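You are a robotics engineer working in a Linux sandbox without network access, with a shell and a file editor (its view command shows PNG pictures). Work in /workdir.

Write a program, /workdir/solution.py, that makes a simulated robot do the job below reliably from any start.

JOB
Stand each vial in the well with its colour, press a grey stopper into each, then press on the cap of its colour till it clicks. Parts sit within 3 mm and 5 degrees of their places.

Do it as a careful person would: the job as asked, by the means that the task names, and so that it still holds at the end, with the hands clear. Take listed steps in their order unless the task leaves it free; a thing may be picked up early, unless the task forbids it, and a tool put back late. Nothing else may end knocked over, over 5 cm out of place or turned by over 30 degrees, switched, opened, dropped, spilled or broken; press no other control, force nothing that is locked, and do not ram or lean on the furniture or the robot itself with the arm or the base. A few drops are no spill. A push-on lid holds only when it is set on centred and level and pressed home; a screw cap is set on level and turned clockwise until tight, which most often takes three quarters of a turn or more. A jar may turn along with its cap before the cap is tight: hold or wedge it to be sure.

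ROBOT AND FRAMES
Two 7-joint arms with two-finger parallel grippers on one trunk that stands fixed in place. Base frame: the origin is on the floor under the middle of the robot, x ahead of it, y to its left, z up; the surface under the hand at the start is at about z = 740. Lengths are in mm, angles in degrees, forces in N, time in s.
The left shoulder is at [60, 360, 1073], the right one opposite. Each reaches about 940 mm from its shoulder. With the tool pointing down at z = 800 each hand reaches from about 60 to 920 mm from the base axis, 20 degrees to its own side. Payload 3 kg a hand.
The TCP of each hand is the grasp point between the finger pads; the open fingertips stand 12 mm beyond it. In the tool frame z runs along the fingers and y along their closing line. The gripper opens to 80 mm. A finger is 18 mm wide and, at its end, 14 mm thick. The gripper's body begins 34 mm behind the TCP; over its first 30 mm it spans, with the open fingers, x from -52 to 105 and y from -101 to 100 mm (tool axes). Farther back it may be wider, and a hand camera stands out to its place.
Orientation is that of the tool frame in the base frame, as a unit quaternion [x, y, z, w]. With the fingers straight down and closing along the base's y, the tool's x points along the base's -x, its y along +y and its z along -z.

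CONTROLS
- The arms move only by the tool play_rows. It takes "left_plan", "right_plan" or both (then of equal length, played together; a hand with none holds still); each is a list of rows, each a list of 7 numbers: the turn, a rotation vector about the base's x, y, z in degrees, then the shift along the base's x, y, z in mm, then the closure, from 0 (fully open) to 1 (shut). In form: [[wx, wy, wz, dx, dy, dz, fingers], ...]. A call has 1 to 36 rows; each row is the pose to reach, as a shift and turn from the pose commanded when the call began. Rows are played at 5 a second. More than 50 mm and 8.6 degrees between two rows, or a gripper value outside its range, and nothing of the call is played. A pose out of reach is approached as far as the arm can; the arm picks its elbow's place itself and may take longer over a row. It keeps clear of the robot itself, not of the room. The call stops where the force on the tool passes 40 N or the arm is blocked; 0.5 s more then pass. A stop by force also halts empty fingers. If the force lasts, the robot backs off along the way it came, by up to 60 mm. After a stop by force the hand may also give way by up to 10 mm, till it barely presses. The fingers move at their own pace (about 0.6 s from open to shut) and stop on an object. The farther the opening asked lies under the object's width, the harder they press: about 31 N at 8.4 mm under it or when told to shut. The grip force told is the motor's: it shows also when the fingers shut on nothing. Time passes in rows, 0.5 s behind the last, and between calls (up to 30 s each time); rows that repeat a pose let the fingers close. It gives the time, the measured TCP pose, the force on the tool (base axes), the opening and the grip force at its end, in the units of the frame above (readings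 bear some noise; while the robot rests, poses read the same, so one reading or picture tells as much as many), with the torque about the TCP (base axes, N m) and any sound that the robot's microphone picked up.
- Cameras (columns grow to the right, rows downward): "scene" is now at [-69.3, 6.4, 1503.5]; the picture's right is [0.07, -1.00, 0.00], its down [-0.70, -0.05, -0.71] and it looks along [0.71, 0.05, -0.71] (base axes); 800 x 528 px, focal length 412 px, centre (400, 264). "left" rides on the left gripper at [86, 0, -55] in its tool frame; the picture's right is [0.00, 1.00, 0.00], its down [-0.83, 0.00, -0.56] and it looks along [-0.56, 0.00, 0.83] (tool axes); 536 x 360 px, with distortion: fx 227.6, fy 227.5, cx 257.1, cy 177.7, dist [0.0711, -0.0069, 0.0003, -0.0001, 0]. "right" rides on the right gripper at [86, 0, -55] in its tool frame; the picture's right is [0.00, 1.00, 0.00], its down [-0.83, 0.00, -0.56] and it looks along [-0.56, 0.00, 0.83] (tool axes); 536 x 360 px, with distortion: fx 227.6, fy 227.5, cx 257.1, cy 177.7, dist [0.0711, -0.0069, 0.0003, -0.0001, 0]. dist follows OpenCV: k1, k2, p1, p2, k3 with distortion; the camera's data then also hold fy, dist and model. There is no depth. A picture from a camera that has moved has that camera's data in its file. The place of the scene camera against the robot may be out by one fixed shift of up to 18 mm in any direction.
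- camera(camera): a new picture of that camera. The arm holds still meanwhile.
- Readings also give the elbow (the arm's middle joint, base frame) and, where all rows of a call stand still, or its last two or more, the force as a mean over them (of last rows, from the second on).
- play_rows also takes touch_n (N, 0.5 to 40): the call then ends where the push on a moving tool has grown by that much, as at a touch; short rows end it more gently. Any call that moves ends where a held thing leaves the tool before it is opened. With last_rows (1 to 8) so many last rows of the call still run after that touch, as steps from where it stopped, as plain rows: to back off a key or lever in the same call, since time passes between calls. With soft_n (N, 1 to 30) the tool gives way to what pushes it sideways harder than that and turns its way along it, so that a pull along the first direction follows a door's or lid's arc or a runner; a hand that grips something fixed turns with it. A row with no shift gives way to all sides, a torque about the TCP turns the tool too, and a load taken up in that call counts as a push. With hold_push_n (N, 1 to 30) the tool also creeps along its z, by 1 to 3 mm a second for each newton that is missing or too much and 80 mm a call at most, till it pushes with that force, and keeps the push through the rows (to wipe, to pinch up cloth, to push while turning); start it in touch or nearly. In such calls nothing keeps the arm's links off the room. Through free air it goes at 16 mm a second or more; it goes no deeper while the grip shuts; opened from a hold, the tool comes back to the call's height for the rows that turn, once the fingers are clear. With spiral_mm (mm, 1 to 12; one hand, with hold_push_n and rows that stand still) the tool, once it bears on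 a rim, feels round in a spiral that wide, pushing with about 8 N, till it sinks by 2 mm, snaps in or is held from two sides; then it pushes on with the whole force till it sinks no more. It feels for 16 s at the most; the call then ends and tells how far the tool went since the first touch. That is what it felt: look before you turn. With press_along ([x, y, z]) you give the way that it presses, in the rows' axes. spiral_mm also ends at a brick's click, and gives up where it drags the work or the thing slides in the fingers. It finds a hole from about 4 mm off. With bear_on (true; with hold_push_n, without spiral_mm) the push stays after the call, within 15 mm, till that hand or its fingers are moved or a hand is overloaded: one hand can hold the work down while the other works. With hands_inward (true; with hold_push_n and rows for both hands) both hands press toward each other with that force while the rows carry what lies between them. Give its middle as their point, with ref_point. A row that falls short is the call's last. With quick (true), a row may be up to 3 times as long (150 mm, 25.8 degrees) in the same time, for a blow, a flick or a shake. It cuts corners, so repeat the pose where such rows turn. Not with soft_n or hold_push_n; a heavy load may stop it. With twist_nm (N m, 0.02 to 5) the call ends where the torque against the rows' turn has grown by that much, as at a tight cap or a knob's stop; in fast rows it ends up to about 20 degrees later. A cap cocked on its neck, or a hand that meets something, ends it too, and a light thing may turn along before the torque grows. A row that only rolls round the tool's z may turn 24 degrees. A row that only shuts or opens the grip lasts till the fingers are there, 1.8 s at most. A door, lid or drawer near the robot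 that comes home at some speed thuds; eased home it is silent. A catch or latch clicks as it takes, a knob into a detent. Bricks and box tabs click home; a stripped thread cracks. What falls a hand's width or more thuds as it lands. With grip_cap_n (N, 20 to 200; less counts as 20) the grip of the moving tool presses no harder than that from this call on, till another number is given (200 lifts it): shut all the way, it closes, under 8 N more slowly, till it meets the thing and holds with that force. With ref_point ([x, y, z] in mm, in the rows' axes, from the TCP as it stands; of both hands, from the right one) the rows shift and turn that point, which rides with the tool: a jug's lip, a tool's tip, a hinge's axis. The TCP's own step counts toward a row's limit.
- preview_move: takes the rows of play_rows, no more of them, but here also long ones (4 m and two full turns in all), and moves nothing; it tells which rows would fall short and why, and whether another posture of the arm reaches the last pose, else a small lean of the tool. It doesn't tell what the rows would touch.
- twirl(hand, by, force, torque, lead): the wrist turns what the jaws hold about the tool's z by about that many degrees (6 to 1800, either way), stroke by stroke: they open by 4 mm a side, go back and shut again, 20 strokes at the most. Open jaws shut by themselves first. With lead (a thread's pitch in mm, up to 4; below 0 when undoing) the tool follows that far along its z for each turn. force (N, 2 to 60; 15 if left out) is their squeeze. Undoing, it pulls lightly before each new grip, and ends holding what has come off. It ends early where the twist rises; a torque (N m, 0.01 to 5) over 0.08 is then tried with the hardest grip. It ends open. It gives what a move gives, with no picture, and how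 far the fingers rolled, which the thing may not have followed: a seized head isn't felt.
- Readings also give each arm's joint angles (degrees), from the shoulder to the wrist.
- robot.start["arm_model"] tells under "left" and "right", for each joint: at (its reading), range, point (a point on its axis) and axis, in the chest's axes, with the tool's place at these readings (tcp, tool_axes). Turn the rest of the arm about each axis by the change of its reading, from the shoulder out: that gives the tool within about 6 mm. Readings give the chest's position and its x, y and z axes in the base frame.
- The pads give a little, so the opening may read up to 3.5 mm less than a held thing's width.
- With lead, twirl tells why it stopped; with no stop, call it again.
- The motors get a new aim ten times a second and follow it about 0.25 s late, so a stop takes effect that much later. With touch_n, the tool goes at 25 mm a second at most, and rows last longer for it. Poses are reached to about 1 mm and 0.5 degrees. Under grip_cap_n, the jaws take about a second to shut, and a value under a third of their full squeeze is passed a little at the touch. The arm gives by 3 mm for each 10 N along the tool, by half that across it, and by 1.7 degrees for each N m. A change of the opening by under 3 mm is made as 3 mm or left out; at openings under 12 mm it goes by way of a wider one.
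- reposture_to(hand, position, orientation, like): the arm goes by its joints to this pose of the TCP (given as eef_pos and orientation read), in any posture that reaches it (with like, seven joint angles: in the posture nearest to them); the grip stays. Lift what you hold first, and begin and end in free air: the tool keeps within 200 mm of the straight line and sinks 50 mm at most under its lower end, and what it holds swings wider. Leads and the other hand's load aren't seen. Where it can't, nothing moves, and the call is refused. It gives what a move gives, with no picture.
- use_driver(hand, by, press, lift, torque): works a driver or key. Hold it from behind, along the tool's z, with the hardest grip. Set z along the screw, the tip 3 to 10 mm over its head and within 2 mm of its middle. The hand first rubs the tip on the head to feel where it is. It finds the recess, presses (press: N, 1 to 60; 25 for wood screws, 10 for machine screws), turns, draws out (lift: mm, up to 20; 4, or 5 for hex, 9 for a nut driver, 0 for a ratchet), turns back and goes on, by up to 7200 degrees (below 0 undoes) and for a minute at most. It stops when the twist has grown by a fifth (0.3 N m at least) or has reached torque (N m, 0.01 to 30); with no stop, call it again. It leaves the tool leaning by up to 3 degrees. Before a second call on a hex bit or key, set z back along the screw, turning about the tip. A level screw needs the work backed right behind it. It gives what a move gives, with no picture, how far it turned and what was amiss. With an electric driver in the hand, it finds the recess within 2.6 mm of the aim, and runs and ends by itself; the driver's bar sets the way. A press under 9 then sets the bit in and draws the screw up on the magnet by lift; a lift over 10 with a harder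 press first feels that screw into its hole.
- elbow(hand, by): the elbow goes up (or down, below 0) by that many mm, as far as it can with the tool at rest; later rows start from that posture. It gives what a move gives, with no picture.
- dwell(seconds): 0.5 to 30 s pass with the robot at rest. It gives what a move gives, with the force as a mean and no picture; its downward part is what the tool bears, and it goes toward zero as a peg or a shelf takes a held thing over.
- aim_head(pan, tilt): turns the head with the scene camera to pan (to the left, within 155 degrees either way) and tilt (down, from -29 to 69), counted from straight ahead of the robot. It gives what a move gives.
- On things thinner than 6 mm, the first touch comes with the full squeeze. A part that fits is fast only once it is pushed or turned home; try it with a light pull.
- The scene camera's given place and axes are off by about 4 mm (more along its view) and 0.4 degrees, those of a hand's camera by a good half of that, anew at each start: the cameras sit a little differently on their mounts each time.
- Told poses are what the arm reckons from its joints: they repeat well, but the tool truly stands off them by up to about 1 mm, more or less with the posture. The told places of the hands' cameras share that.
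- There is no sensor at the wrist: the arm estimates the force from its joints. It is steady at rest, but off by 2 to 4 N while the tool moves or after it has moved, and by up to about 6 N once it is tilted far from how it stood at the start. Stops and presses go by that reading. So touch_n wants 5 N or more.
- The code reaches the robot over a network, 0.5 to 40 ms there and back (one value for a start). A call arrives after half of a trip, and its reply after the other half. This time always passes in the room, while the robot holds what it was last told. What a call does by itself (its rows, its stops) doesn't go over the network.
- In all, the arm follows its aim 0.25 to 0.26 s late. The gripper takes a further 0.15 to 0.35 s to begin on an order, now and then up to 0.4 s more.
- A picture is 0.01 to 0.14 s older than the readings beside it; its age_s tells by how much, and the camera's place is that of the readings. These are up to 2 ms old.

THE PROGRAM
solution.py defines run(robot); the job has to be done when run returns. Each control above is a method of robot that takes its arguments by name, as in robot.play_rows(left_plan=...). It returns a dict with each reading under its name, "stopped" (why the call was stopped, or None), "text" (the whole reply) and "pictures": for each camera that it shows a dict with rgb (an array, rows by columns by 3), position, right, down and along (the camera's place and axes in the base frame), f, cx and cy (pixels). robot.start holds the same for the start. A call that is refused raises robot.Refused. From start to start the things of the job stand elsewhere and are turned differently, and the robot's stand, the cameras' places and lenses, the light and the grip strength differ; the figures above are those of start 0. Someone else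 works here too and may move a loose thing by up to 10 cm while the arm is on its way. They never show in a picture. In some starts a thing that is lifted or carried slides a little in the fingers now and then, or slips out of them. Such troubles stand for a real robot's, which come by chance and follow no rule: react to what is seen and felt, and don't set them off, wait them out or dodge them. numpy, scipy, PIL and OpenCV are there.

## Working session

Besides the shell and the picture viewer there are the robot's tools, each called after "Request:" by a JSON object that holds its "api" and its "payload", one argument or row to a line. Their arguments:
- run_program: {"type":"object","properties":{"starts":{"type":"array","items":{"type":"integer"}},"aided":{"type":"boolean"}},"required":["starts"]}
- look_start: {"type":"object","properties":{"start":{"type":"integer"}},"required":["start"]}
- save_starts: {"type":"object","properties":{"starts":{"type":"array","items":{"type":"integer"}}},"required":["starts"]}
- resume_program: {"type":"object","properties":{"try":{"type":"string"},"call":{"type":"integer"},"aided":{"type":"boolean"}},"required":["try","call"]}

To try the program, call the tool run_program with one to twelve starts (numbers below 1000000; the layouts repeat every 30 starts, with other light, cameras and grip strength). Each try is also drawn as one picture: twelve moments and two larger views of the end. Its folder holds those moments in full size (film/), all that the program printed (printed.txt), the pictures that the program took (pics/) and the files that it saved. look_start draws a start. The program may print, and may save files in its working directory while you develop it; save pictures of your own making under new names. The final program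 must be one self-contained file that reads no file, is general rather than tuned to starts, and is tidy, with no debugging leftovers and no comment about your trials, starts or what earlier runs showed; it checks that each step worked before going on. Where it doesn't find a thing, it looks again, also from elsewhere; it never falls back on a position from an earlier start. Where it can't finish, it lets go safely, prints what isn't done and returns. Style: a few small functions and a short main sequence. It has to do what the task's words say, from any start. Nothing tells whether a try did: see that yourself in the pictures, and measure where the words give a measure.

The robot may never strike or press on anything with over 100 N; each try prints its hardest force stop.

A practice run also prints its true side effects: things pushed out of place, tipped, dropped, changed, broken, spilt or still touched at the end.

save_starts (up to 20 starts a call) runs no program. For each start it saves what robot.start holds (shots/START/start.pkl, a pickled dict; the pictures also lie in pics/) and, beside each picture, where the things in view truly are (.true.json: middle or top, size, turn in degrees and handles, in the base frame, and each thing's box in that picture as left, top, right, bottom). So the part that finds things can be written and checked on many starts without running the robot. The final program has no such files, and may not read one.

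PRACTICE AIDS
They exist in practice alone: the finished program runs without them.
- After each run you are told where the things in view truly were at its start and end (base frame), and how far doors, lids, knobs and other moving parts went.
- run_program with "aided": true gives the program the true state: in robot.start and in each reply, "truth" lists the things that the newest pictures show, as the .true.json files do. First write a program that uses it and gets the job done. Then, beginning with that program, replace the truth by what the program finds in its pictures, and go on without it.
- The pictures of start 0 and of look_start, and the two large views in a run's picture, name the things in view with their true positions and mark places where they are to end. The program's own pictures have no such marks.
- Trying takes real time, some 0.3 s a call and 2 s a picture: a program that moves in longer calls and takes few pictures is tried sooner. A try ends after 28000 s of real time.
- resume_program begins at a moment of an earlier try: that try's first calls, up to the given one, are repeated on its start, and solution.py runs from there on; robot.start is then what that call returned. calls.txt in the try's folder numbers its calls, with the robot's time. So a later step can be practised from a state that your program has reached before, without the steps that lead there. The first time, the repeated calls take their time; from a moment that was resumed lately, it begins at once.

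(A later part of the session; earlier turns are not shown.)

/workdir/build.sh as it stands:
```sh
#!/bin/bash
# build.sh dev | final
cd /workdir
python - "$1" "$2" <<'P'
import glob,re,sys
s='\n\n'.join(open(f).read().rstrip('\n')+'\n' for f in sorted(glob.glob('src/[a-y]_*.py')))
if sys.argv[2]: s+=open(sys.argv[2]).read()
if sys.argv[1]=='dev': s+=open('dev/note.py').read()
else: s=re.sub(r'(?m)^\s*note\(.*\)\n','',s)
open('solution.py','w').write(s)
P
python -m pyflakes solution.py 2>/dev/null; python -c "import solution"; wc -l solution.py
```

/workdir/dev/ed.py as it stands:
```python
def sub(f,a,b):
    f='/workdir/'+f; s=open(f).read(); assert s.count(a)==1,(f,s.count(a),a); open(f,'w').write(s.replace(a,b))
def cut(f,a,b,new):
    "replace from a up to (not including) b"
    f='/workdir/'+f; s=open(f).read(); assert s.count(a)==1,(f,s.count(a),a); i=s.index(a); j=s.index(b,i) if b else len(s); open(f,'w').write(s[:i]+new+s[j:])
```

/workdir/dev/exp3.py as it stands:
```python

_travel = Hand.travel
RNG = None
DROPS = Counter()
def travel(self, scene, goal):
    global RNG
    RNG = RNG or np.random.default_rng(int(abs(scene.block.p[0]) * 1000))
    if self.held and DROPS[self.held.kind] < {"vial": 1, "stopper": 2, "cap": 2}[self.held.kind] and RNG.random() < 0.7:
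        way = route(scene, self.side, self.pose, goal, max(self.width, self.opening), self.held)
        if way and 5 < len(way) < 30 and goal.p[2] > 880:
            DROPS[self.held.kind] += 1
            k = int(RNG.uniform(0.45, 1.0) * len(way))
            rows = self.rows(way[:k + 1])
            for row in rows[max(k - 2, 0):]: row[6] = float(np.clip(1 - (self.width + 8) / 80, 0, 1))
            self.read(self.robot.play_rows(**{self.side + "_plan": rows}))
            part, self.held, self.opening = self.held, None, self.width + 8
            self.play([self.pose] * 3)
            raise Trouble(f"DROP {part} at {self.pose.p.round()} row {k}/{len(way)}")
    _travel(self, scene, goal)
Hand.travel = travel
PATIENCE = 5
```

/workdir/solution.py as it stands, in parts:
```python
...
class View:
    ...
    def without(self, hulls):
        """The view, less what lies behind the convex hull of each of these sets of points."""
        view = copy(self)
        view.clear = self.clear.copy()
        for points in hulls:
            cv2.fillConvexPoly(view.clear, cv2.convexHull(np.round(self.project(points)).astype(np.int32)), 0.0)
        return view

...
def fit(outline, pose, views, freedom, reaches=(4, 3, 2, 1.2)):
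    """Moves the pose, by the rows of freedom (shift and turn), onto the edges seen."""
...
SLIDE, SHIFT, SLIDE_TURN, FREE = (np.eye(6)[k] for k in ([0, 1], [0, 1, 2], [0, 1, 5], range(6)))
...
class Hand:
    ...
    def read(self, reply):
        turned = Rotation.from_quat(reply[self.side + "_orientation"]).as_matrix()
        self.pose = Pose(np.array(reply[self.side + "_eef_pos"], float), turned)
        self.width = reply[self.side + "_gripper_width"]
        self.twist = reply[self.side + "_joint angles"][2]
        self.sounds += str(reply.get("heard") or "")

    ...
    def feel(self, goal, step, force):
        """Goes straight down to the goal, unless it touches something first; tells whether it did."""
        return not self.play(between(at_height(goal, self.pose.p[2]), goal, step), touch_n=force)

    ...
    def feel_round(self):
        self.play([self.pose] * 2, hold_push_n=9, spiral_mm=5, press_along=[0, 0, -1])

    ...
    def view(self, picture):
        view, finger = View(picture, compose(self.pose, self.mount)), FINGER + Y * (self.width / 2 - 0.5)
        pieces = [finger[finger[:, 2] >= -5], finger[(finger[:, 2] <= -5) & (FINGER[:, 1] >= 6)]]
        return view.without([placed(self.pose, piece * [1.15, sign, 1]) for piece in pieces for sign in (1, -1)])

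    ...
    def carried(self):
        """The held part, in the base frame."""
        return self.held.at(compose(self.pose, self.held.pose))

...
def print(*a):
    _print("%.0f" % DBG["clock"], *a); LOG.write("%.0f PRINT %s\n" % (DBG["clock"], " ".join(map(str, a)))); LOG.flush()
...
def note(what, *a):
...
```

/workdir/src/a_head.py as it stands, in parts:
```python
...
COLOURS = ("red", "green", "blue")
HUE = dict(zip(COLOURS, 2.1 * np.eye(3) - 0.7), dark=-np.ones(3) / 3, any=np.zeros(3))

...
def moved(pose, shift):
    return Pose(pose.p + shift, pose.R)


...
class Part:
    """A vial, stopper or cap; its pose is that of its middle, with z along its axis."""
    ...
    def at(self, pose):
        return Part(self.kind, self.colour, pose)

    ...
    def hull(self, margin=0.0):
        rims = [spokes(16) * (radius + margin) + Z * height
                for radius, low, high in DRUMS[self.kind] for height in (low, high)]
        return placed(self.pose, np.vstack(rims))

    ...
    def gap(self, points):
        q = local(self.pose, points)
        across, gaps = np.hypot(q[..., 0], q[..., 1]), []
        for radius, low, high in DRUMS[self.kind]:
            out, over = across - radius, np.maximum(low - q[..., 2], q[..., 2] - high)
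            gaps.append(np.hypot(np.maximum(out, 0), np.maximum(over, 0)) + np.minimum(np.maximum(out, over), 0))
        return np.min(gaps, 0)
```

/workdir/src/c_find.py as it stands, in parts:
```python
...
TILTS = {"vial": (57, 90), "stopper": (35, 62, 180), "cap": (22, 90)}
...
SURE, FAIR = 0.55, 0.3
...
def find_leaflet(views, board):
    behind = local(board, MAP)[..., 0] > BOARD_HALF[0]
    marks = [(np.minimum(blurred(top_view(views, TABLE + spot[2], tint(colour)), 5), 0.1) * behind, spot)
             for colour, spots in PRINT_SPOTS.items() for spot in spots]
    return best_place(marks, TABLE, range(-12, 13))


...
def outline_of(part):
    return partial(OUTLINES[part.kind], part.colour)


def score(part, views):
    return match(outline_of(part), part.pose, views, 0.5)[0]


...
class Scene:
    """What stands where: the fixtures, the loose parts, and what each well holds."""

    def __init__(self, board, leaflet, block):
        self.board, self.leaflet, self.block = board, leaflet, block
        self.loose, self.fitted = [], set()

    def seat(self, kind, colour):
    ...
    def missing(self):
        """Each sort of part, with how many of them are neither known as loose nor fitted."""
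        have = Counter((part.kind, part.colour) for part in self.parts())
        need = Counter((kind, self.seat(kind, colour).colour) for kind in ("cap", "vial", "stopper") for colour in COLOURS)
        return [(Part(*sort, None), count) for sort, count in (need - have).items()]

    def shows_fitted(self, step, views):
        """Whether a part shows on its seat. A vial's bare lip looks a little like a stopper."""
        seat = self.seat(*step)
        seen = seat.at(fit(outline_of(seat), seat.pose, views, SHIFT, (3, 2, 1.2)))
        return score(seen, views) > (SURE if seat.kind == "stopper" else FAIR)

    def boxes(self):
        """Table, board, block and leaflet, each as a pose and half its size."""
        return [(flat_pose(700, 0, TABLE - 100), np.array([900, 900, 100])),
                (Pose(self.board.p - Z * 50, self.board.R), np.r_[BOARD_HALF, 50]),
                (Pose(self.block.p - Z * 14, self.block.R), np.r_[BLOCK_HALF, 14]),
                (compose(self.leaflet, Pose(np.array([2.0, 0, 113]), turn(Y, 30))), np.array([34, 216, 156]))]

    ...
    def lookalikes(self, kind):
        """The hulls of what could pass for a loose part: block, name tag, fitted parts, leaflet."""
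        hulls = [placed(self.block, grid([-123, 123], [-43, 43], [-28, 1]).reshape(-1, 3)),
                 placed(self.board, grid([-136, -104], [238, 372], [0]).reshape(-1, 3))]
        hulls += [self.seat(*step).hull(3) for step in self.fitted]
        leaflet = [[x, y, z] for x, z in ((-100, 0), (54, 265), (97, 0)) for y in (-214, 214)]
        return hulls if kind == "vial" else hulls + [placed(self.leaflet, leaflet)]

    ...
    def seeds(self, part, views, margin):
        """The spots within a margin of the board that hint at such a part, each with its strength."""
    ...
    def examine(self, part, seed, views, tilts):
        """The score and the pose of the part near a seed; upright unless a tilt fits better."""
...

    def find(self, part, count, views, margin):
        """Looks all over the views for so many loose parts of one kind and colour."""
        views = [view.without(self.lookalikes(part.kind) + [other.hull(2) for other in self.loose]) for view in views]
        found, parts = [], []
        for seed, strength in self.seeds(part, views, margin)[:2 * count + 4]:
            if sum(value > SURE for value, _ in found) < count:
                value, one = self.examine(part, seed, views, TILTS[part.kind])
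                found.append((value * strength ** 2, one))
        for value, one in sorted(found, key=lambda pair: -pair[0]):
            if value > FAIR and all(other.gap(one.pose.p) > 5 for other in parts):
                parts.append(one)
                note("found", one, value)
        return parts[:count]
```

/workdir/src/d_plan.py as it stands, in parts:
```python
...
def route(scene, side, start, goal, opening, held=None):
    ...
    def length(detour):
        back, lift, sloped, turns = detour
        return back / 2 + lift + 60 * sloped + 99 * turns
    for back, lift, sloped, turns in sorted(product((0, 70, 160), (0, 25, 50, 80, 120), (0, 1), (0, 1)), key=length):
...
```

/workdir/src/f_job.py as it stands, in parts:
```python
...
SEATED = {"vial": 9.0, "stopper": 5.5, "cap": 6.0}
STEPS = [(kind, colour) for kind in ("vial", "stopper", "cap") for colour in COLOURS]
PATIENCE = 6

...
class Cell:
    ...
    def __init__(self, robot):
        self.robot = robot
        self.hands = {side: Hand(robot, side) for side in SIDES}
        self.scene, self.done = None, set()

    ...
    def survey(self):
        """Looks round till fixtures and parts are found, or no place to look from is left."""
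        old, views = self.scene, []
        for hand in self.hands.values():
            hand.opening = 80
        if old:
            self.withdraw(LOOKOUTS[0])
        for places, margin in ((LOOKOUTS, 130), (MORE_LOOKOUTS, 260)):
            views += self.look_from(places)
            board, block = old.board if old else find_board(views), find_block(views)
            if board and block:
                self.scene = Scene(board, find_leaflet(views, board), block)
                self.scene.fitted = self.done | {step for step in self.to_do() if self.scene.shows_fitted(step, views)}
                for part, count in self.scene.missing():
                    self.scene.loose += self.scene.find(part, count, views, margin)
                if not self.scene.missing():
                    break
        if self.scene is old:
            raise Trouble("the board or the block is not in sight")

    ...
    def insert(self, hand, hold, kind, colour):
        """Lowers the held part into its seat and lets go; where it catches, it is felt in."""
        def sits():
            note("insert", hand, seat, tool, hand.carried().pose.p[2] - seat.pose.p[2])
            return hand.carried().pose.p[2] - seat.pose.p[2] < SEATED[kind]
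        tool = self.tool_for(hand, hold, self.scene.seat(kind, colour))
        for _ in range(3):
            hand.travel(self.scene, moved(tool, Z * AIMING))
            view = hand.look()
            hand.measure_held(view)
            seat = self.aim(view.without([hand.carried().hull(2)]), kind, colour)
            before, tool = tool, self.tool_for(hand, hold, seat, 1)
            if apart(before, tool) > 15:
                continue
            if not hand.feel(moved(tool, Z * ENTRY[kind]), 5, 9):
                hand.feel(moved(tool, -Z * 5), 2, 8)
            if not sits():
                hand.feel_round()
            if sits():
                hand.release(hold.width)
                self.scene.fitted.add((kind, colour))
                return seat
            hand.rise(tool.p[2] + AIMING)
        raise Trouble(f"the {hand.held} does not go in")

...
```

Request:
{"api": "run_program", "payload": {
  "starts": [37,45,56,35,67,75,86,39],
  "aided": true
}}

```text
start 37: the program ran to its end; ended at 673 s after 285 calls; force stops 0; side effects: none; picture: runs/017_start37/film.png
truly, at the start (base frame, mm): capping block middle [690.0, 69.0, 763.0], turned -94.0 degrees; red label vial middle [817.0, 228.0, 796.0], turned 79.0 degrees; green label vial middle [673.0, 312.0, 796.0], turned 179.0 degrees; blue label vial middle [805.0, 418.0, 796.0], turned -7.0 degrees; vial stopper middle [721.0, -256.0, 755.0], turned 100.0 degrees; vial stopper middle [647.0, -268.0, 755.0], turned -54.0 degrees; vial stopper middle [776.0, -169.0, 755.0], turned 88.0 degrees; red vial cap middle [792.0, -300.0, 756.0], turned -31.0 degrees; green vial cap middle [795.0, 13.0, 756.0], turned 49.0 degrees; blue vial cap middle [718.0, -175.0, 756.0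], turned -94.0 degrees; vial kit board middle [690.0, 69.0, 744.0], turned -94.0 degrees
truly, at the end (base frame, mm): capping block middle [690.0, 69.0, 763.0], turned -94.0 degrees; red label vial middle [696.0, 147.0, 802.0], turned 79.0 degrees; green label vial middle [691.0, 70.0, 802.0], turned 179.0 degrees; blue label vial middle [684.0, -8.0, 802.0], turned -27.0 degrees; vial stopper middle [614.0, -95.0, 755.0], turned 66.0 degrees; vial stopper middle [684.0, -8.0, 847.0], turned -53.0 degrees; vial stopper middle [706.0, -38.0, 788.0], turned 64.0 degrees; red vial cap middle [792.0, -300.0, 756.0], turned -31.0 degrees; green vial cap middle [795.0, 13.0, 756.0], turned 49.0 degrees; blue vial cap middle [718.0, -175.0, 756.0], turned -94.0 degrees
35 Looking again: DROP blue vial at [709.  77. 948.] row 14/20.
133 Looking again: no loose vial is in sight and within reach.
274 Looking again: DROP grey stopper at [684.  -9. 912.] row 10/11.
337 Looking again: DROP grey stopper at [686.  -8. 912.] row 12/13.
413 Looking again: no loose stopper is in sight and within reach.
444 Looking again: no loose stopper is in sight and within reach.
506 Looking again: no loose stopper is in sight and within reach.
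562 Looking again: no loose stopper is in sight and within reach.
619 Looking again: no loose stopper is in sight and within reach.
673 Not done: the stopper at the red well.
673 Not done: the stopper at the green well.
673 Not done: the cap at the red well.
673 Not done: the cap at the green well.
673 Not done: the cap at the blue well.
673 END

start 45: the program ran to its end; ended at 369 s after 191 calls; force stops 0; side effects: none; picture: runs/017_start45/film.png
truly, at the start (base frame, mm): capping block middle [637.0, -23.0, 763.0], turned 124.0 degrees; red label vial middle [657.0, 223.0, 796.0], turned -68.0 degrees; green label vial middle [596.0, 393.0, 796.0], turned -59.0 degrees; blue label vial middle [732.0, 323.0, 796.0], turned -30.0 degrees; vial stopper middle [634.0, -237.0, 755.0], turned 96.0 degrees; vial stopper middle [645.0, -323.0, 755.0], turned 44.0 degrees; vial stopper middle [584.0, -319.0, 755.0], turned -4.0 degrees; red vial cap middle [724.0, -262.0, 756.0], turned -66.0 degrees; green vial cap middle [764.0, 160.0, 756.0], turned 88.0 degrees; blue vial cap middle [686.0, -204.0, 756.0], turned -89.0 degrees; vial kit board middle [639.0, 37.0, 744.0], turned -89.0 degrees
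truly, at the end (base frame, mm): capping block middle [637.0, -23.0, 763.0], turned 124.0 degrees; red label vial middle [681.0, -87.0, 802.0], turned -68.0 degrees; green label vial middle [637.0, -23.0, 802.0], turned -60.0 degrees; blue label vial middle [593.0, 42.0, 802.0], turned -33.0 degrees; vial stopper middle [672.0, -124.0, 788.0], turned 97.0 degrees; vial stopper middle [535.0, -227.0, 755.0], turned 101.0 degrees; vial stopper middle [584.0, -319.0, 755.0], turned -4.0 degrees; red vial cap middle [724.0, -262.0, 756.0], turned -66.0 degrees; green vial cap middle [764.0, 160.0, 756.0], turned 88.0 degrees; blue vial cap middle [688.0, -204.0, 756.0], turned -89.0 degrees
33 Looking again: DROP blue vial at [670. 193. 978.] row 8/18.
188 Looking again: DROP grey stopper at [680. -88. 911.] row 9/10.
224 Looking again: the grey stopper did not click.
261 Looking again: the grey stopper did not click.
299 Looking again: the grey stopper did not click.
364 Looking again: DROP grey stopper at [ 670. -176.  912.] row 8/12.
369 Not done: the stopper at the red well.
369 Not done: the stopper at the green well.
369 Not done: the stopper at the blue well.
369 Not done: the cap at the red well.
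369 Not done: the cap at the green well.
369 Not done: the cap at the blue well.
369 END

start 56: the program ran to its end; ended at 1185 s after 535 calls; force stops 0; side effects: none; picture: runs/017_start56/film.png
truly, at the start (base frame, mm): capping block middle [693.0, -124.0, 763.0], turned -50.0 degrees; red label vial middle [762.0, 61.0, 796.0], turned -126.0 degrees; green label vial middle [647.0, 143.0, 796.0], turned 57.0 degrees; blue label vial middle [744.0, 238.0, 796.0], turned 23.0 degrees; vial stopper middle [708.0, -452.0, 755.0], turned -170.0 degrees; vial stopper middle [703.0, -384.0, 755.0], turned 179.0 degrees; vial stopper middle [794.0, -357.0, 755.0], turned 165.0 degrees; red vial cap middle [776.0, -447.0, 756.0], turned -55.0 degrees; green vial cap middle [750.0, -285.0, 756.0], turned 2.0 degrees; blue vial cap middle [647.0, -283.0, 756.0], turned -5.0 degrees; vial kit board middle [679.0, -109.0, 744.0], turned -91.0 degrees
truly, at the end (base frame, mm): capping block middle [694.0, -123.0, 763.0], turned -50.0 degrees; red label vial middle [644.0, -64.0, 802.0], turned -55.0 degrees; green label vial middle [694.0, -124.0, 802.0], turned 60.0 degrees; blue label vial middle [745.0, -183.0, 802.0], turned 88.0 degrees; vial stopper middle [644.0, -64.0, 847.0], turned -149.0 degrees; red vial cap middle [591.0, -247.0, 756.0], turned -60.0 degrees; green vial cap middle [694.0, -124.0, 849.0], turned 2.0 degrees; blue vial cap middle [745.0, -183.0, 849.0], turned -4.0 degrees
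32 Looking again: DROP red vial at [644. -64. 898.] row 6/7.
233 Looking again: DROP grey stopper at [ 766. -257.  912.] row 7/11.
272 Looking again: DROP grey stopper at [ 699. -213.  912.] row 11/15.
406 Looking again: DROP red cap at [ 681. -173.  911.] row 13/18.
442 Looking again: DROP green cap at [ 742. -256.  910.] row 4/10.
575 Looking again: the red cap does not go in.
721 Looking again: the red cap does not go in.
831 Looking again: the red cap does not go in.
943 Looking again: the red cap does not go in.
1054 Looking again: the red cap does not go in.
1170 Looking again: the red cap does not go in.
1185 Not done: the cap at the red well.
1185 END

start 35: the program ran to its end; ended at 422 s after 228 calls; force stops 0; side effects: none; picture: runs/017_start35/film.png
truly, at the start (base frame, mm): capping block middle [623.0, 142.0, 763.0], turned 95.0 degrees; red label vial middle [748.0, -8.0, 796.0], turned -17.0 degrees; green label vial middle [592.0, 419.0, 796.0], turned -114.0 degrees; blue label vial middle [702.0, 362.0, 796.0], turned 74.0 degrees; vial stopper middle [573.0, -67.0, 755.0], turned 109.0 degrees; vial stopper middle [637.0, -166.0, 755.0], turned 0.0 degrees; vial stopper middle [710.0, -280.0, 755.0], turned -174.0 degrees; red vial cap middle [615.0, -228.0, 756.0], turned -81.0 degrees; green vial cap middle [742.0, 86.0, 756.0], turned 45.0 degrees; blue vial cap middle [692.0, -159.0, 756.0], turned 15.0 degrees; vial kit board middle [614.0, 87.0, 744.0], turned -93.0 degrees
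truly, at the end (base frame, mm): capping block middle [623.0, 142.0, 763.0], turned 95.0 degrees; red label vial middle [630.0, 64.0, 802.0], turned -16.0 degrees; green label vial middle [624.0, 142.0, 802.0], turned -109.0 degrees; blue label vial middle [617.0, 220.0, 802.0], turned 71.0 degrees; vial stopper middle [630.0, 64.0, 847.0], turned 109.0 degrees; vial stopper middle [626.0, 52.0, 860.0], turned 0.0 degrees; vial stopper middle [624.0, 142.0, 847.0], turned -175.0 degrees; red vial cap middle [615.0, -228.0, 756.0], turned -81.0 degrees; green vial cap middle [742.0, 86.0, 756.0], turned 45.0 degrees; blue vial cap middle [692.0, -159.0, 756.0], turned 15.0 degrees
33 Looking again: DROP blue vial at [633. 242. 899.] row 5/7.
163 Looking again: DROP grey stopper at [586. -41. 912.] row 4/9.
281 Looking again: DROP grey stopper at [624. 101. 912.] row 12/17.
286 Looking again: no loose stopper is in sight and within reach.
318 Looking again: no loose stopper is in sight and within reach.
352 Looking again: no loose stopper is in sight and within reach.
386 Looking again: no loose stopper is in sight and within reach.
422 Not done: the stopper at the blue well.
422 Not done: the cap at the red well.
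422 Not done: the cap at the green well.
422 Not done: the cap at the blue well.
422 END

start 67: the program ran to its end; ended at 564 s after 288 calls; force stops 0; side effects: none; picture: runs/017_start67/film.png
truly, at the start (base frame, mm): capping block middle [690.0, 69.0, 763.0], turned -94.0 degrees; red label vial middle [817.0, 228.0, 796.0], turned 79.0 degrees; green label vial middle [673.0, 312.0, 796.0], turned 179.0 degrees; blue label vial middle [805.0, 418.0, 796.0], turned -7.0 degrees; vial stopper middle [721.0, -255.0, 755.0], turned 100.0 degrees; vial stopper middle [647.0, -268.0, 755.0], turned -54.0 degrees; vial stopper middle [776.0, -169.0, 755.0], turned 88.0 degrees; red vial cap middle [792.0, -299.0, 756.0], turned -31.0 degrees; green vial cap middle [795.0, 13.0, 756.0], turned 49.0 degrees; blue vial cap middle [718.0, -175.0, 756.0], turned -94.0 degrees; vial kit board middle [690.0, 69.0, 744.0], turned -94.0 degrees
truly, at the end (base frame, mm): capping block middle [691.0, 70.0, 763.0], turned -94.0 degrees; red label vial middle [696.0, 147.0, 802.0], turned 110.0 degrees; green label vial middle [691.0, 69.0, 802.0], turned 178.0 degrees; blue label vial middle [686.0, -8.0, 802.0], turned -6.0 degrees; vial stopper middle [691.0, 69.0, 847.0], turned -57.0 degrees; red vial cap middle [696.0, 147.0, 849.0], turned -67.0 degrees; green vial cap middle [691.0, 69.0, 849.0], turned 78.0 degrees; blue vial cap middle [686.0, -8.0, 849.0], turned -94.0 degrees
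80 Looking again: DROP red vial at [696. 149. 898.] row 5/6.
204 Looking again: DROP grey stopper at [ 738. -101.  911.] row 6/11.
244 Looking again: DROP grey stopper at [690. -35. 912.] row 11/13.
392 Looking again: DROP blue cap at [ 708. -120.  911.] row 5/10.
462 Looking again: DROP red cap at [ 750. -105.  912.] row 10/20.
564 END

start 75: the program ran to its end; ended at 496 s after 247 calls; force stops 0; side effects: none; picture: runs/017_start75/film.png
truly, at the start (base frame, mm): capping block middle [637.0, -23.0, 763.0], turned 124.0 degrees; red label vial middle [657.0, 223.0, 796.0], turned -68.0 degrees; green label vial middle [596.0, 393.0, 796.0], turned -59.0 degrees; blue label vial middle [732.0, 323.0, 796.0], turned -30.0 degrees; vial stopper middle [634.0, -237.0, 755.0], turned 96.0 degrees; vial stopper middle [645.0, -323.0, 755.0], turned 44.0 degrees; vial stopper middle [584.0, -319.0, 755.0], turned -4.0 degrees; red vial cap middle [724.0, -262.0, 756.0], turned -66.0 degrees; green vial cap middle [764.0, 160.0, 756.0], turned 88.0 degrees; blue vial cap middle [686.0, -204.0, 756.0], turned -89.0 degrees; vial kit board middle [639.0, 37.0, 744.0], turned -89.0 degrees
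truly, at the end (base frame, mm): capping block middle [637.0, -23.0, 763.0], turned 124.0 degrees; red label vial middle [680.0, -87.0, 802.0], turned -66.0 degrees; green label vial middle [637.0, -22.0, 802.0], turned -60.0 degrees; blue label vial middle [593.0, 42.0, 802.0], turned -38.0 degrees; vial stopper middle [659.0, -152.0, 757.0], turned 96.0 degrees; vial stopper middle [680.0, -87.0, 847.0], turned 48.0 degrees; vial stopper middle [637.0, -22.0, 847.0], turned -4.0 degrees; red vial cap middle [724.0, -262.0, 756.0], turned -66.0 degrees; green vial cap middle [764.0, 160.0, 756.0], turned 88.0 degrees; blue vial cap middle [686.0, -204.0, 756.0], turned -89.0 degrees
36 Looking again: DROP blue vial at [592.  43. 898.] row 17/18.
76 Looking again: the green vial slipped out of the fingers.
171 Looking again: DROP grey stopper at [ 673. -112.  911.] row 8/10.
210 Looking again: the grey stopper did not click.
326 Looking again: no loose stopper is in sight and within reach.
330 Looking again: no loose stopper is in sight and within reach.
368 Looking again: no loose stopper is in sight and within reach.
408 Looking again: no loose stopper is in sight and within reach.
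452 Looking again: no loose stopper is in sight and within reach.
496 Not done: the stopper at the blue well.
496 Not done: the cap at the red well.
496 Not done: the cap at the green well.
496 Not done: the cap at the blue well.
496 END

start 86: the program ran to its end; ended at 644 s after 365 calls; force stops 0; side effects: none; picture: runs/017_start86/film.png
truly, at the start (base frame, mm): capping block middle [693.0, -124.0, 763.0], turned -50.0 degrees; red label vial middle [762.0, 61.0, 796.0], turned -126.0 degrees; green label vial middle [647.0, 143.0, 796.0], turned 57.0 degrees; blue label vial middle [744.0, 238.0, 796.0], turned 23.0 degrees; vial stopper middle [708.0, -452.0, 755.0], turned -170.0 degrees; vial stopper middle [703.0, -384.0, 755.0], turned 179.0 degrees; vial stopper middle [794.0, -357.0, 755.0], turned 165.0 degrees; red vial cap middle [776.0, -447.0, 756.0], turned -55.0 degrees; green vial cap middle [750.0, -285.0, 756.0], turned 2.0 degrees; blue vial cap middle [647.0, -283.0, 756.0], turned -5.0 degrees; vial kit board middle [679.0, -109.0, 744.0], turned -91.0 degrees
truly, at the end (base frame, mm): capping block middle [694.0, -123.0, 763.0], turned -50.0 degrees; red label vial middle [643.0, -63.0, 802.0], turned -121.0 degrees; green label vial middle [694.0, -124.0, 802.0], turned -108.0 degrees; blue label vial middle [744.0, -183.0, 802.0], turned 69.0 degrees; vial stopper middle [643.0, -63.0, 847.0], turned -13.0 degrees; red vial cap middle [645.0, -119.0, 784.0], turned -44.0 degrees; green vial cap middle [694.0, -124.0, 849.0], turned 3.0 degrees; blue vial cap middle [744.0, -183.0, 849.0], turned -4.0 degrees
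68 Looking again: DROP green vial at [685. -70. 977.] row 11/17.
199 Looking again: DROP grey stopper at [ 765. -258.  912.] row 7/11.
238 Looking again: DROP grey stopper at [ 744. -184.  912.] row 8/9.
399 Looking again: DROP red cap at [ 681. -174.  910.] row 13/18.
465 Looking again: DROP red cap at [644. -64. 911.] row 9/10.
529 Looking again: no loose cap is in sight and within reach.
534 Looking again: no loose cap is in sight and within reach.
560 Looking again: no loose cap is in sight and within reach.
587 Looking again: no loose cap is in sight and within reach.
614 Looking again: no loose cap is in sight and within reach.
644 Not done: the cap at the red well.
644 END

start 39: the program ran to its end; ended at 608 s after 306 calls; force stops 0; side effects: none; picture: runs/017_start39/film.png
truly, at the start (base frame, mm): capping block middle [685.0, 72.0, 763.0], turned -94.0 degrees; red label vial middle [785.0, 130.0, 796.0], turned -119.0 degrees; green label vial middle [646.0, 384.0, 796.0], turned -63.0 degrees; blue label vial middle [764.0, 311.0, 796.0], turned -176.0 degrees; vial stopper middle [618.0, -104.0, 755.0], turned -94.0 degrees; vial stopper middle [766.0, -290.0, 755.0], turned 122.0 degrees; vial stopper middle [676.0, -267.0, 755.0], turned -58.0 degrees; red vial cap middle [618.0, -173.0, 756.0], turned -126.0 degrees; green vial cap middle [817.0, -120.0, 755.0], turned 35.0 degrees; blue vial cap middle [782.0, -223.0, 756.0], turned -45.0 degrees; vial kit board middle [685.0, 72.0, 744.0], turned -94.0 degrees
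truly, at the end (base frame, mm): capping block middle [685.0, 72.0, 763.0], turned -94.0 degrees; red label vial middle [690.0, 150.0, 802.0], turned -119.0 degrees; green label vial middle [686.0, 72.0, 802.0], turned -63.0 degrees; blue label vial middle [680.0, -6.0, 802.0], turned -175.0 degrees; vial stopper middle [690.0, 150.0, 847.0], turned 138.0 degrees; red vial cap middle [824.0, 242.0, 769.0], turned -6.0 degrees; green vial cap middle [686.0, 72.0, 849.0], turned 158.0 degrees; blue vial cap middle [680.0, -6.0, 849.0], turned -46.0 degrees
35 Looking again: DROP blue vial at [728. 191. 899.] row 7/15.
145 Looking again: DROP grey stopper at [706. -91. 912.] row 10/14.
181 Looking again: DROP grey stopper at [ 715. -116.  912.] row 4/9.
380 Looking again: DROP red cap at [689. 150. 911.] row 15/16.
449 Looking again: DROP green cap at [ 684. -103.  910.] row 6/13.
500 Looking again: no loose cap is in sight and within reach.
515 Looking again: no loose cap is in sight and within reach.
538 Looking again: no loose cap is in sight and within reach.
562 Looking again: no loose cap is in sight and within reach.
585 Looking again: no loose cap is in sight and within reach.
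608 Not done: the cap at the red well.
608 END
```

```bash
cd /workdir; for f in runs/01[3-7]*/notes.txt; do grep -E "left the tool" $f | head -3 | sed "s|^|$(echo $f | cut -d/ -f2) |" | cut -c1-110; done; for s in 37 45 75 39 86 35 56; do echo == $s; grep -E "PRINT|found|close" runs/017_start$s/notes.txt | awk '$1>120' | grep -vE "found.* t0>0 err \[ ?-?[01]\.[0-9]* +-?[01]\.[0-9]* +-?0\.[0-9]*\] t0 0\.[6-9]|close.* t0>0 err.*t0 moved" | cut -c1-150 | head -16; done
```

```text
013_start14 95 play l n3 [673.8 357.5 877.3] l0 y0 w21.0 off[-0.5  0.   0.4] F[-0.2  0.6 -0.3] j[  0  26   0 1
013_start14 131 play l n3 [673.5 357.  875.7] l0 y-15 w0.0 off[-0.1  0.   0. ] F[-0.6  1.1 -1.2] j[ -1  26   2
013_start14 211 play l n3 [844.8  19.4 878.8] l30 y-45 w0.0 off[ 0.1  0.2 -0.4] F[-0.7  1.1 -0.7] j[ 10  62  2
014_start14 291 play r n13 [ 766.5 -196.   901.6] l0 y45 w28.2 off[  32.  -134.1   -9.5] F[ 0.1 -0.2 -1.2] j[ 
014_start19 217 play l n3 [ 615.4 -129.7  802.6] l0 y-120 w0.0 off[-0.5  0.1  0.3] F[-1.3 -0.4  0.3] j[ 29  55
014_start19 297 play r n7 [ 640.5 -239.8  798.7] l4 y60 w0.0 off[ 1.8 -2.8 -9.3] F[ 0.9 -0.5 -0.9] j[ 25  34 -
014_start2 182 play r n7 [ 629.1 -123.3  807.5] l15 y90 w0.0 off[-0.   0.1 -0.4] F[ 0.6 -1.5 -0.3] j[ 18  37  
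015_start11 76 play l n19 [565.9 326.8 876.2] l0 y-15 w0.0 off[-53.4 292.4 -21.8] F[ 0.8  0.4 -1.4] j[  0  12 
015_start16 37 play l n3 [854.2 246.2 877. ] l10 y-15 w0.0 off[ 0.   0.1 -0.9] F[-0.7 -0.9  1.7] j[ 8 55  1 65
016_start24 314 play r n7 [ 691.7 -225.3  793.1] l0 y90 w0.0 off[ 0.3 -0.  24.3] F[-0.5 -0.7  1.3] j[  2  40  
016_start25 88 play l n3 [575.1 350.5 875.7] l0 y-0 w20.8 off[-0.1 -0.1  0. ] F[-0.8  0.6 -0.5] j[ 11  13 -10 
016_start25 409 play r n21 [672.  -35.5 831.5] l6 y130 w0.0 off[ -18.9 -114.   -80.6] F[-0.8 -0.7 -0.4] j[ 12 
016_start38 161 play l n3 [ 596.8 -169.1  803. ] l1 y-150 w0.0 off[ 0.4  0.4 -0.7] F[-1.3  0.7 -0.8] j[  43   
017_start75 76 play l n3 [594.7 392.5 876.7] l0 y0 w21.8 off[-0.3 -0.2  0.4] F[ 0.5  0.2 -1.7] j[  4  16  -8 1
== 37
133 PRINT Looking again: no loose vial is in sight and within reach.
139 found blue cap [ 720.  -174.2  756.5] t0>0 err [2.  0.8 0.5] t0 0.93
139 found blue vial [799.9 115.4 774.2] t91>-4 err [0.9 1.4 0.2] t91 0.74
166 close blue vial [799.3 113.7 773.9] t90>-3 err [ 0.3 -0.3 -0.1] t91 moved [-0.7 -1.7 -0.3] 0.77 views 2
191 close blue vial [719.1 289.1 772.6] t91>31 err [-1.9 -0.9 -1.4] t91 moved [-1.3  0.5 -1.9] 0.76 views 2
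274 PRINT Looking again: DROP grey stopper at [684.  -9. 912.] row 10/11.
280 found blue cap [ 720.  -174.2  756.5] t0>0 err [2.  0.8 0.5] t0 0.93
337 PRINT Looking again: DROP grey stopper at [686.  -8. 912.] row 12/13.
342 found grey stopper [614.7 -94.9 755.3] t179>18 err [0.7 0.1 0.3] t180 0.87
342 found blue cap [ 720.1 -174.4  756.5] t0>0 err [2.1 0.6 0.5] t0 0.95
342 found grey stopper [614.7 -94.7 755.8] t179>18 err [0.7 0.3 0.8] t180 0.85
413 PRINT Looking again: no loose stopper is in sight and within reach.
444 found grey stopper [614.9 -94.6 755.5] t179>5 err [0.9 0.4 0.5] t180 0.86
444 found grey stopper [615.  -94.5 755.7] t179>25 err [1.  0.5 0.7] t180 0.86
444 PRINT Looking again: no loose stopper is in sight and within reach.
506 found blue cap [ 720.2 -174.1  756.5] t0>0 err [2.2 0.9 0.5] t0 0.93
== 45
188 PRINT Looking again: DROP grey stopper at [680. -88. 911.] row 9/10.
224 PRINT Looking again: the grey stopper did not click.
261 PRINT Looking again: the grey stopper did not click.
299 PRINT Looking again: the grey stopper did not click.
364 PRINT Looking again: DROP grey stopper at [ 670. -176.  912.] row 8/12.
369 PRINT Not done: the stopper at the red well.
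369 PRINT Not done: the stopper at the green well.
369 PRINT Not done: the stopper at the blue well.
369 PRINT Not done: the cap at the red well.
369 PRINT Not done: the cap at the green well.
369 PRINT Not done: the cap at the blue well.
369 PRINT END
== 75
171 PRINT Looking again: DROP grey stopper at [ 673. -112.  911.] row 8/10.
210 PRINT Looking again: the grey stopper did not click.
326 PRINT Looking again: no loose stopper is in sight and within reach.
330 PRINT Looking again: no loose stopper is in sight and within reach.
368 PRINT Looking again: no loose stopper is in sight and within reach.
408 PRINT Looking again: no loose stopper is in sight and within reach.
452 PRINT Looking again: no loose stopper is in sight and within reach.
496 PRINT Not done: the stopper at the blue well.
496 PRINT Not done: the cap at the red well.
496 PRINT Not done: the cap at the green well.
496 PRINT Not done: the cap at the blue well.
496 PRINT END
== 39
145 PRINT Looking again: DROP grey stopper at [706. -91. 912.] row 10/14.
149 found green cap [ 816.9 -119.2  754.3] t25>-0 err [-0.1  0.8 -0.7] t26 0.84
181 PRINT Looking again: DROP grey stopper at [ 715. -116.  912.] row 4/9.
187 found green cap [ 816.8 -119.7  755.2] t26>-0 err [-0.2  0.3  0.2] t26 0.84
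380 PRINT Looking again: DROP red cap at [689. 150. 911.] row 15/16.
384 found red cap [823.6 242.8 769.1] t92>-96 err [-0.4  0.8  0.1] t90 0.88
384 found green cap [ 816.3 -119.6  755.5] t25>-1 err [-0.7  0.4  0.5] t25 0.84
410 close green cap [ 817.4 -119.4  753.2] t26>-4 err [ 0.4  0.6 -1.8] t25 moved [ 1.1  0.2 -2.3] 0.91 views 2
449 PRINT Looking again: DROP green cap at [ 684. -103.  910.] row 6/13.
456 found red cap [823.1 242.1 769.2] t91>-96 err [-0.9  0.1  0.2] t90 0.88
500 PRINT Looking again: no loose cap is in sight and within reach.
515 found red cap [823.3 242.4 768.2] t91>-95 err [-0.7  0.4 -0.8] t90 0.88
515 PRINT Looking again: no loose cap is in sight and within reach.
538 found red cap [823.3 243.3 768.4] t89>85 err [-0.7  1.3 -0.6] t90 0.88
538 PRINT Looking again: no loose cap is in sight and within reach.
562 found red cap [823.7 242.6 768.2] t91>-96 err [-0.3  0.6 -0.8] t90 0.88
== 86
125 close green vial [693.9  89.1 772.8] t92>64 err [-0.1  0.1 -0.2] t92 moved [-0.1  0.1  1.7] 0.80 views 2
199 PRINT Looking again: DROP grey stopper at [ 765. -258.  912.] row 7/11.
238 PRINT Looking again: DROP grey stopper at [ 744. -184.  912.] row 8/9.
243 found grey stopper [ 775.9 -296.   760.4] t60>-34 err [-1.1 -1.  -0.6] t58 0.58
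326 close grey stopper [ 781.3 -298.4  755.5] t0>0 err [ 4.3 -3.4 -4.5] t57 moved [ 5.4 -2.4 -4.9] 0.47 views 2
326 found grey stopper [ 775.3 -295.2  759.5] t48>-34 err [-1.7 -0.2 -0.5] t57 0.57
399 PRINT Looking again: DROP red cap at [ 681. -174.  910.] row 13/18.
404 found red cap [ 646.4 -237.7  756.5] t0>0 err [-0.6 -0.7  0.5] t180 0.93
451 close red cap [ 646.5 -237.3  756.5] t0>0 err [-0.5 -0.3  0.5] t180 moved [0.1 0.3 0. ] 0.89 views 1
465 PRINT Looking again: DROP red cap at [644. -64. 911.] row 9/10.
529 PRINT Looking again: no loose cap is in sight and within reach.
534 PRINT Looking again: no loose cap is in sight and within reach.
560 PRINT Looking again: no loose cap is in sight and within reach.
587 PRINT Looking again: no loose cap is in sight and within reach.
614 PRINT Looking again: no loose cap is in sight and within reach.
644 PRINT Not done: the cap at the red well.
== 35
163 PRINT Looking again: DROP grey stopper at [586. -41. 912.] row 4/9.
168 found blue cap [ 694.5 -158.5  756.5] t0>0 err [2.5 0.5 0.5] t0 0.91
168 found grey stopper [ 712.4 -279.2  755.5] t0>0 err [2.4 0.8 0.5] t0 0.85
281 PRINT Looking again: DROP grey stopper at [624. 101. 912.] row 12/17.
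286 found red cap [ 617.  -227.9  756.5] t0>0 err [2.  0.1 0.5] t0 0.93
286 found blue cap [ 694.6 -158.6  756.5] t0>0 err [2.6 0.4 0.5] t0 0.92
286 found blue cap [ 694.2 -158.5  756.5] t0>0 err [2.2 0.5 0.5] t0 0.94
286 PRINT Looking again: no loose stopper is in sight and within reach.
318 found blue cap [ 694.4 -158.9  756.5] t0>0 err [2.4 0.1 0.5] t0 0.91
318 found blue cap [ 694.2 -158.9  756.5] t0>0 err [2.2 0.1 0.5] t0 0.94
318 PRINT Looking again: no loose stopper is in sight and within reach.
352 found blue cap [ 694.2 -158.6  756.5] t0>0 err [2.2 0.4 0.5] t0 0.92
352 found blue cap [ 694.  -158.7  756.5] t0>0 err [2.  0.3 0.5] t0 0.95
352 PRINT Looking again: no loose stopper is in sight and within reach.
386 found blue cap [ 694.4 -158.4  756.5] t0>0 err [2.4 0.6 0.5] t0 0.90
386 found blue cap [ 694.2 -158.4  756.5] t0>0 err [2.2 0.6 0.5] t0 0.92
== 56
127 close red vial [737.7  -9.8 773.9] t92>41 err [ 0.7  0.2 -0.1] t91 moved [ 0.4 -0.5  0.2] 0.91 views 2
162 close red vial [695.7 111.7 773.9] t91>31 err [ 0.7  0.7 -0.1] t91 moved [ 0.4 -1.  -0.6] 0.80 views 2
233 PRINT Looking again: DROP grey stopper at [ 766. -257.  912.] row 7/11.
272 PRINT Looking again: DROP grey stopper at [ 699. -213.  912.] row 11/15.
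406 PRINT Looking again: DROP red cap at [ 681. -173.  911.] row 13/18.
410 found red cap [ 642.1 -234.4  756.5] t0>0 err [0.1 0.6 0.5] t180 0.92
442 PRINT Looking again: DROP green cap at [ 742. -256.  910.] row 4/10.
447 found red cap [ 642.6 -234.5  756.5] t0>0 err [0.6 0.5 0.5] t180 0.93
493 close red cap [ 642.3 -234.4  756.5] t0>0 err [0.3 0.6 0.5] t180 moved [-0.3  0.1  0. ] 0.88 views 1
575 PRINT Looking again: the red cap does not go in.
591 found red cap [ 641.  -368.2  756.5] t0>0 err [ 0.  -1.2  0.5] t180 0.92
638 close red cap [ 641.6 -367.3  756.5] t0>0 err [ 0.6 -0.3  0.5] t180 moved [0.6 0.9 0. ] 0.89 views 1
721 PRINT Looking again: the red cap does not go in.
736 found red cap [ 589.2 -247.5  756.5] t0>0 err [ 1.2 -0.5  0.5] t180 0.93
748 close red cap [ 589.8 -246.5  756.5] t0>0 err [1.8 0.5 0.5] t180 moved [0.6 1.1 0. ] 0.89 views 1
831 PRINT Looking again: the red cap does not go in.
```

```bash
cd /workdir && python - <<'E'
exec(open('dev/ed.py').read())
f='src/c_find.py'
cut(f,'    def shows_fitted(','    def boxes(self)','')
cut(f,'    def find(self, part',None,'''    def find(self, part, count, views, margin):
        """Looks all over the views for so many loose parts of one sort; gives each with its score."""
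        views = [view.without(self.lookalikes(part.kind) + [other.hull(2) for other in self.loose]) for view in views]
        tried, found = [], {}
        for seed, strength in self.seeds(part, views, margin)[:2 * count + 4]:
            if sum(value > SURE for value, _ in tried) < count:
                value, one = self.examine(part, seed, views, TILTS[part.kind])
                tried.append((value * strength ** 2, one))
        for value, one in sorted(tried, key=lambda pair: -pair[0]):
            if value > FAIR and len(found) < count and all(other.gap(one.pose.p) > 5 for other in found):
                found[one] = value
                note("found", one, value)
        return found

    def seat_score(self, step, views):
        """How well a part shows on its seat; a vial's bare lip looks much like a stopper."""
        seat = self.seat(*step)
        seen = seat.at(fit(outline_of(seat), seat.pose, views, SHIFT, (3, 2, 1.2)))
        return score(seen, views) - 0.3 * (seat.kind == "stopper")

    def take_stock(self, views, margin):
        """Adds the missing parts that show in the views, loose or on their seats."""
        for part, count in self.missing():
            loose = self.find(part, count, views, margin)
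            seated = {step: self.seat_score(step, views) for step in STEPS
                      if step not in self.fitted and str(self.seat(*step)) == str(part)}
            values = {**loose, **seated}
            best = [one for one in sorted(values, key=values.get)[-count:] if values[one] > FAIR]
            note("stock", str(part), [round(float(v), 2) for v in loose.values()], {k: round(float(v), 2) for k, v in seated.items()})
            self.loose += [one for one in best if one in loose]
            self.fitted |= {one for one in best if one in seated}
''')
sub(f,'''        need = Counter((kind, self.seat(kind, colour).colour) for kind in ("cap", "vial", "stopper") for colour in COLOURS)
        return [(Part(*sort, None), count) for sort, count in (need - have).items()]
''','''        need = Counter((kind, self.seat(kind, colour).colour) for kind, colour in STEPS)
        lacking = [(Part(*sort, None), count) for sort, count in (need - have).items()]
        return sorted(lacking, key=lambda pair: ("cap", "vial", "stopper").index(pair[0].kind))
''')
sub(f,'''        """Each sort of part, with how many of them are neither known as loose nor fitted."""''','''        """Each sort of part with how many are unaccounted for; the easiest to see first."""''')
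sub(f,'''    def __init__(self, board, leaflet, block):
        self.board, self.leaflet, self.block = board, leaflet, block
        self.loose, self.fitted = [], set()
''','''    def __init__(self, board, leaflet, block, fitted=()):
        self.board, self.leaflet, self.block = board, leaflet, block
        self.loose, self.fitted = [], set(fitted)
''')
f='src/f_job.py'
cut(f,'                self.scene = Scene(board','                if not self.scene.missing','''                self.scene = Scene(board, find_leaflet(views, board), block, self.done)
                self.scene.take_stock(views, margin)
''')
sub(f,'''STEPS = [(kind, colour) for kind in ("vial", "stopper", "cap") for colour in COLOURS]
''','')
sub('src/a_head.py','''HUE = dict''','''STEPS = [(kind, colour) for kind in ("vial", "stopper", "cap") for colour in COLOURS]
HUE = dict''')
sub(f,'''        def sits():
            note("insert", hand, seat, tool, hand.carried().pose.p[2] - seat.pose.p[2])
            return hand.carried().pose.p[2] - seat.pose.p[2] < SEATED[kind]
''','''        def proud():
            note("insert", hand, seat, tool, hand.carried().pose.p[2] - seat.pose.p[2])
            return hand.carried().pose.p[2] - seat.pose.p[2]
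''')
sub(f,'''                hand.feel(moved(tool, -Z * 5), 2, 8)
            if not sits():
                hand.feel_round()
            if sits():
''','''                hand.feel(moved(tool, -Z * 12), 2, 8)
            if proud() > SEATED[kind]:
                hand.feel_round()
            if -9 < proud() <= SEATED[kind]:
''')
sub(f,'PATIENCE = 6','PATIENCE = 10')
sub('src/d_plan.py','return back / 2 + lift + 60 * sloped + 99 * turns','return back / 2 + lift * (2 if held else 1) + 60 * sloped + 99 * turns')
E
./build.sh final; awk 'length>120{print FILENAME":"FNR": "length}' src/*.py; python -m pyflakes solution.py; python - <<'E'
import re,ast,collections
s=open('/workdir/solution.py').read()
names=collections.Counter(re.findall(r'[A-Za-z_]\w*',s))
for n in ast.walk(ast.parse(s)):
    if isinstance(n,(ast.FunctionDef,ast.ClassDef)) and names[n.name]<2: print('unused',n.name)
    if isinstance(n,ast.Name) and isinstance(n.ctx,ast.Store) and names[n.id]<2: print('unused',n.id)
    if isinstance(n,ast.alias) and names[n.asname or n.name]<2: print('unused import',n.name)
E
```

```text
1294 solution.py
src/c_find.py:153: 122
src/c_find.py:236: 134
src/d_plan.py:98: 128
src/d_plan.py:132: 122
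src/d_plan.py:168: 137
src/d_plan.py:169: 127
src/f_job.py:91: 125
src/f_job.py:273: 129
unused run
unused import least_squares
unused __str__
unused WELL_FLOOR
python3.13: No module named pyflakes
```

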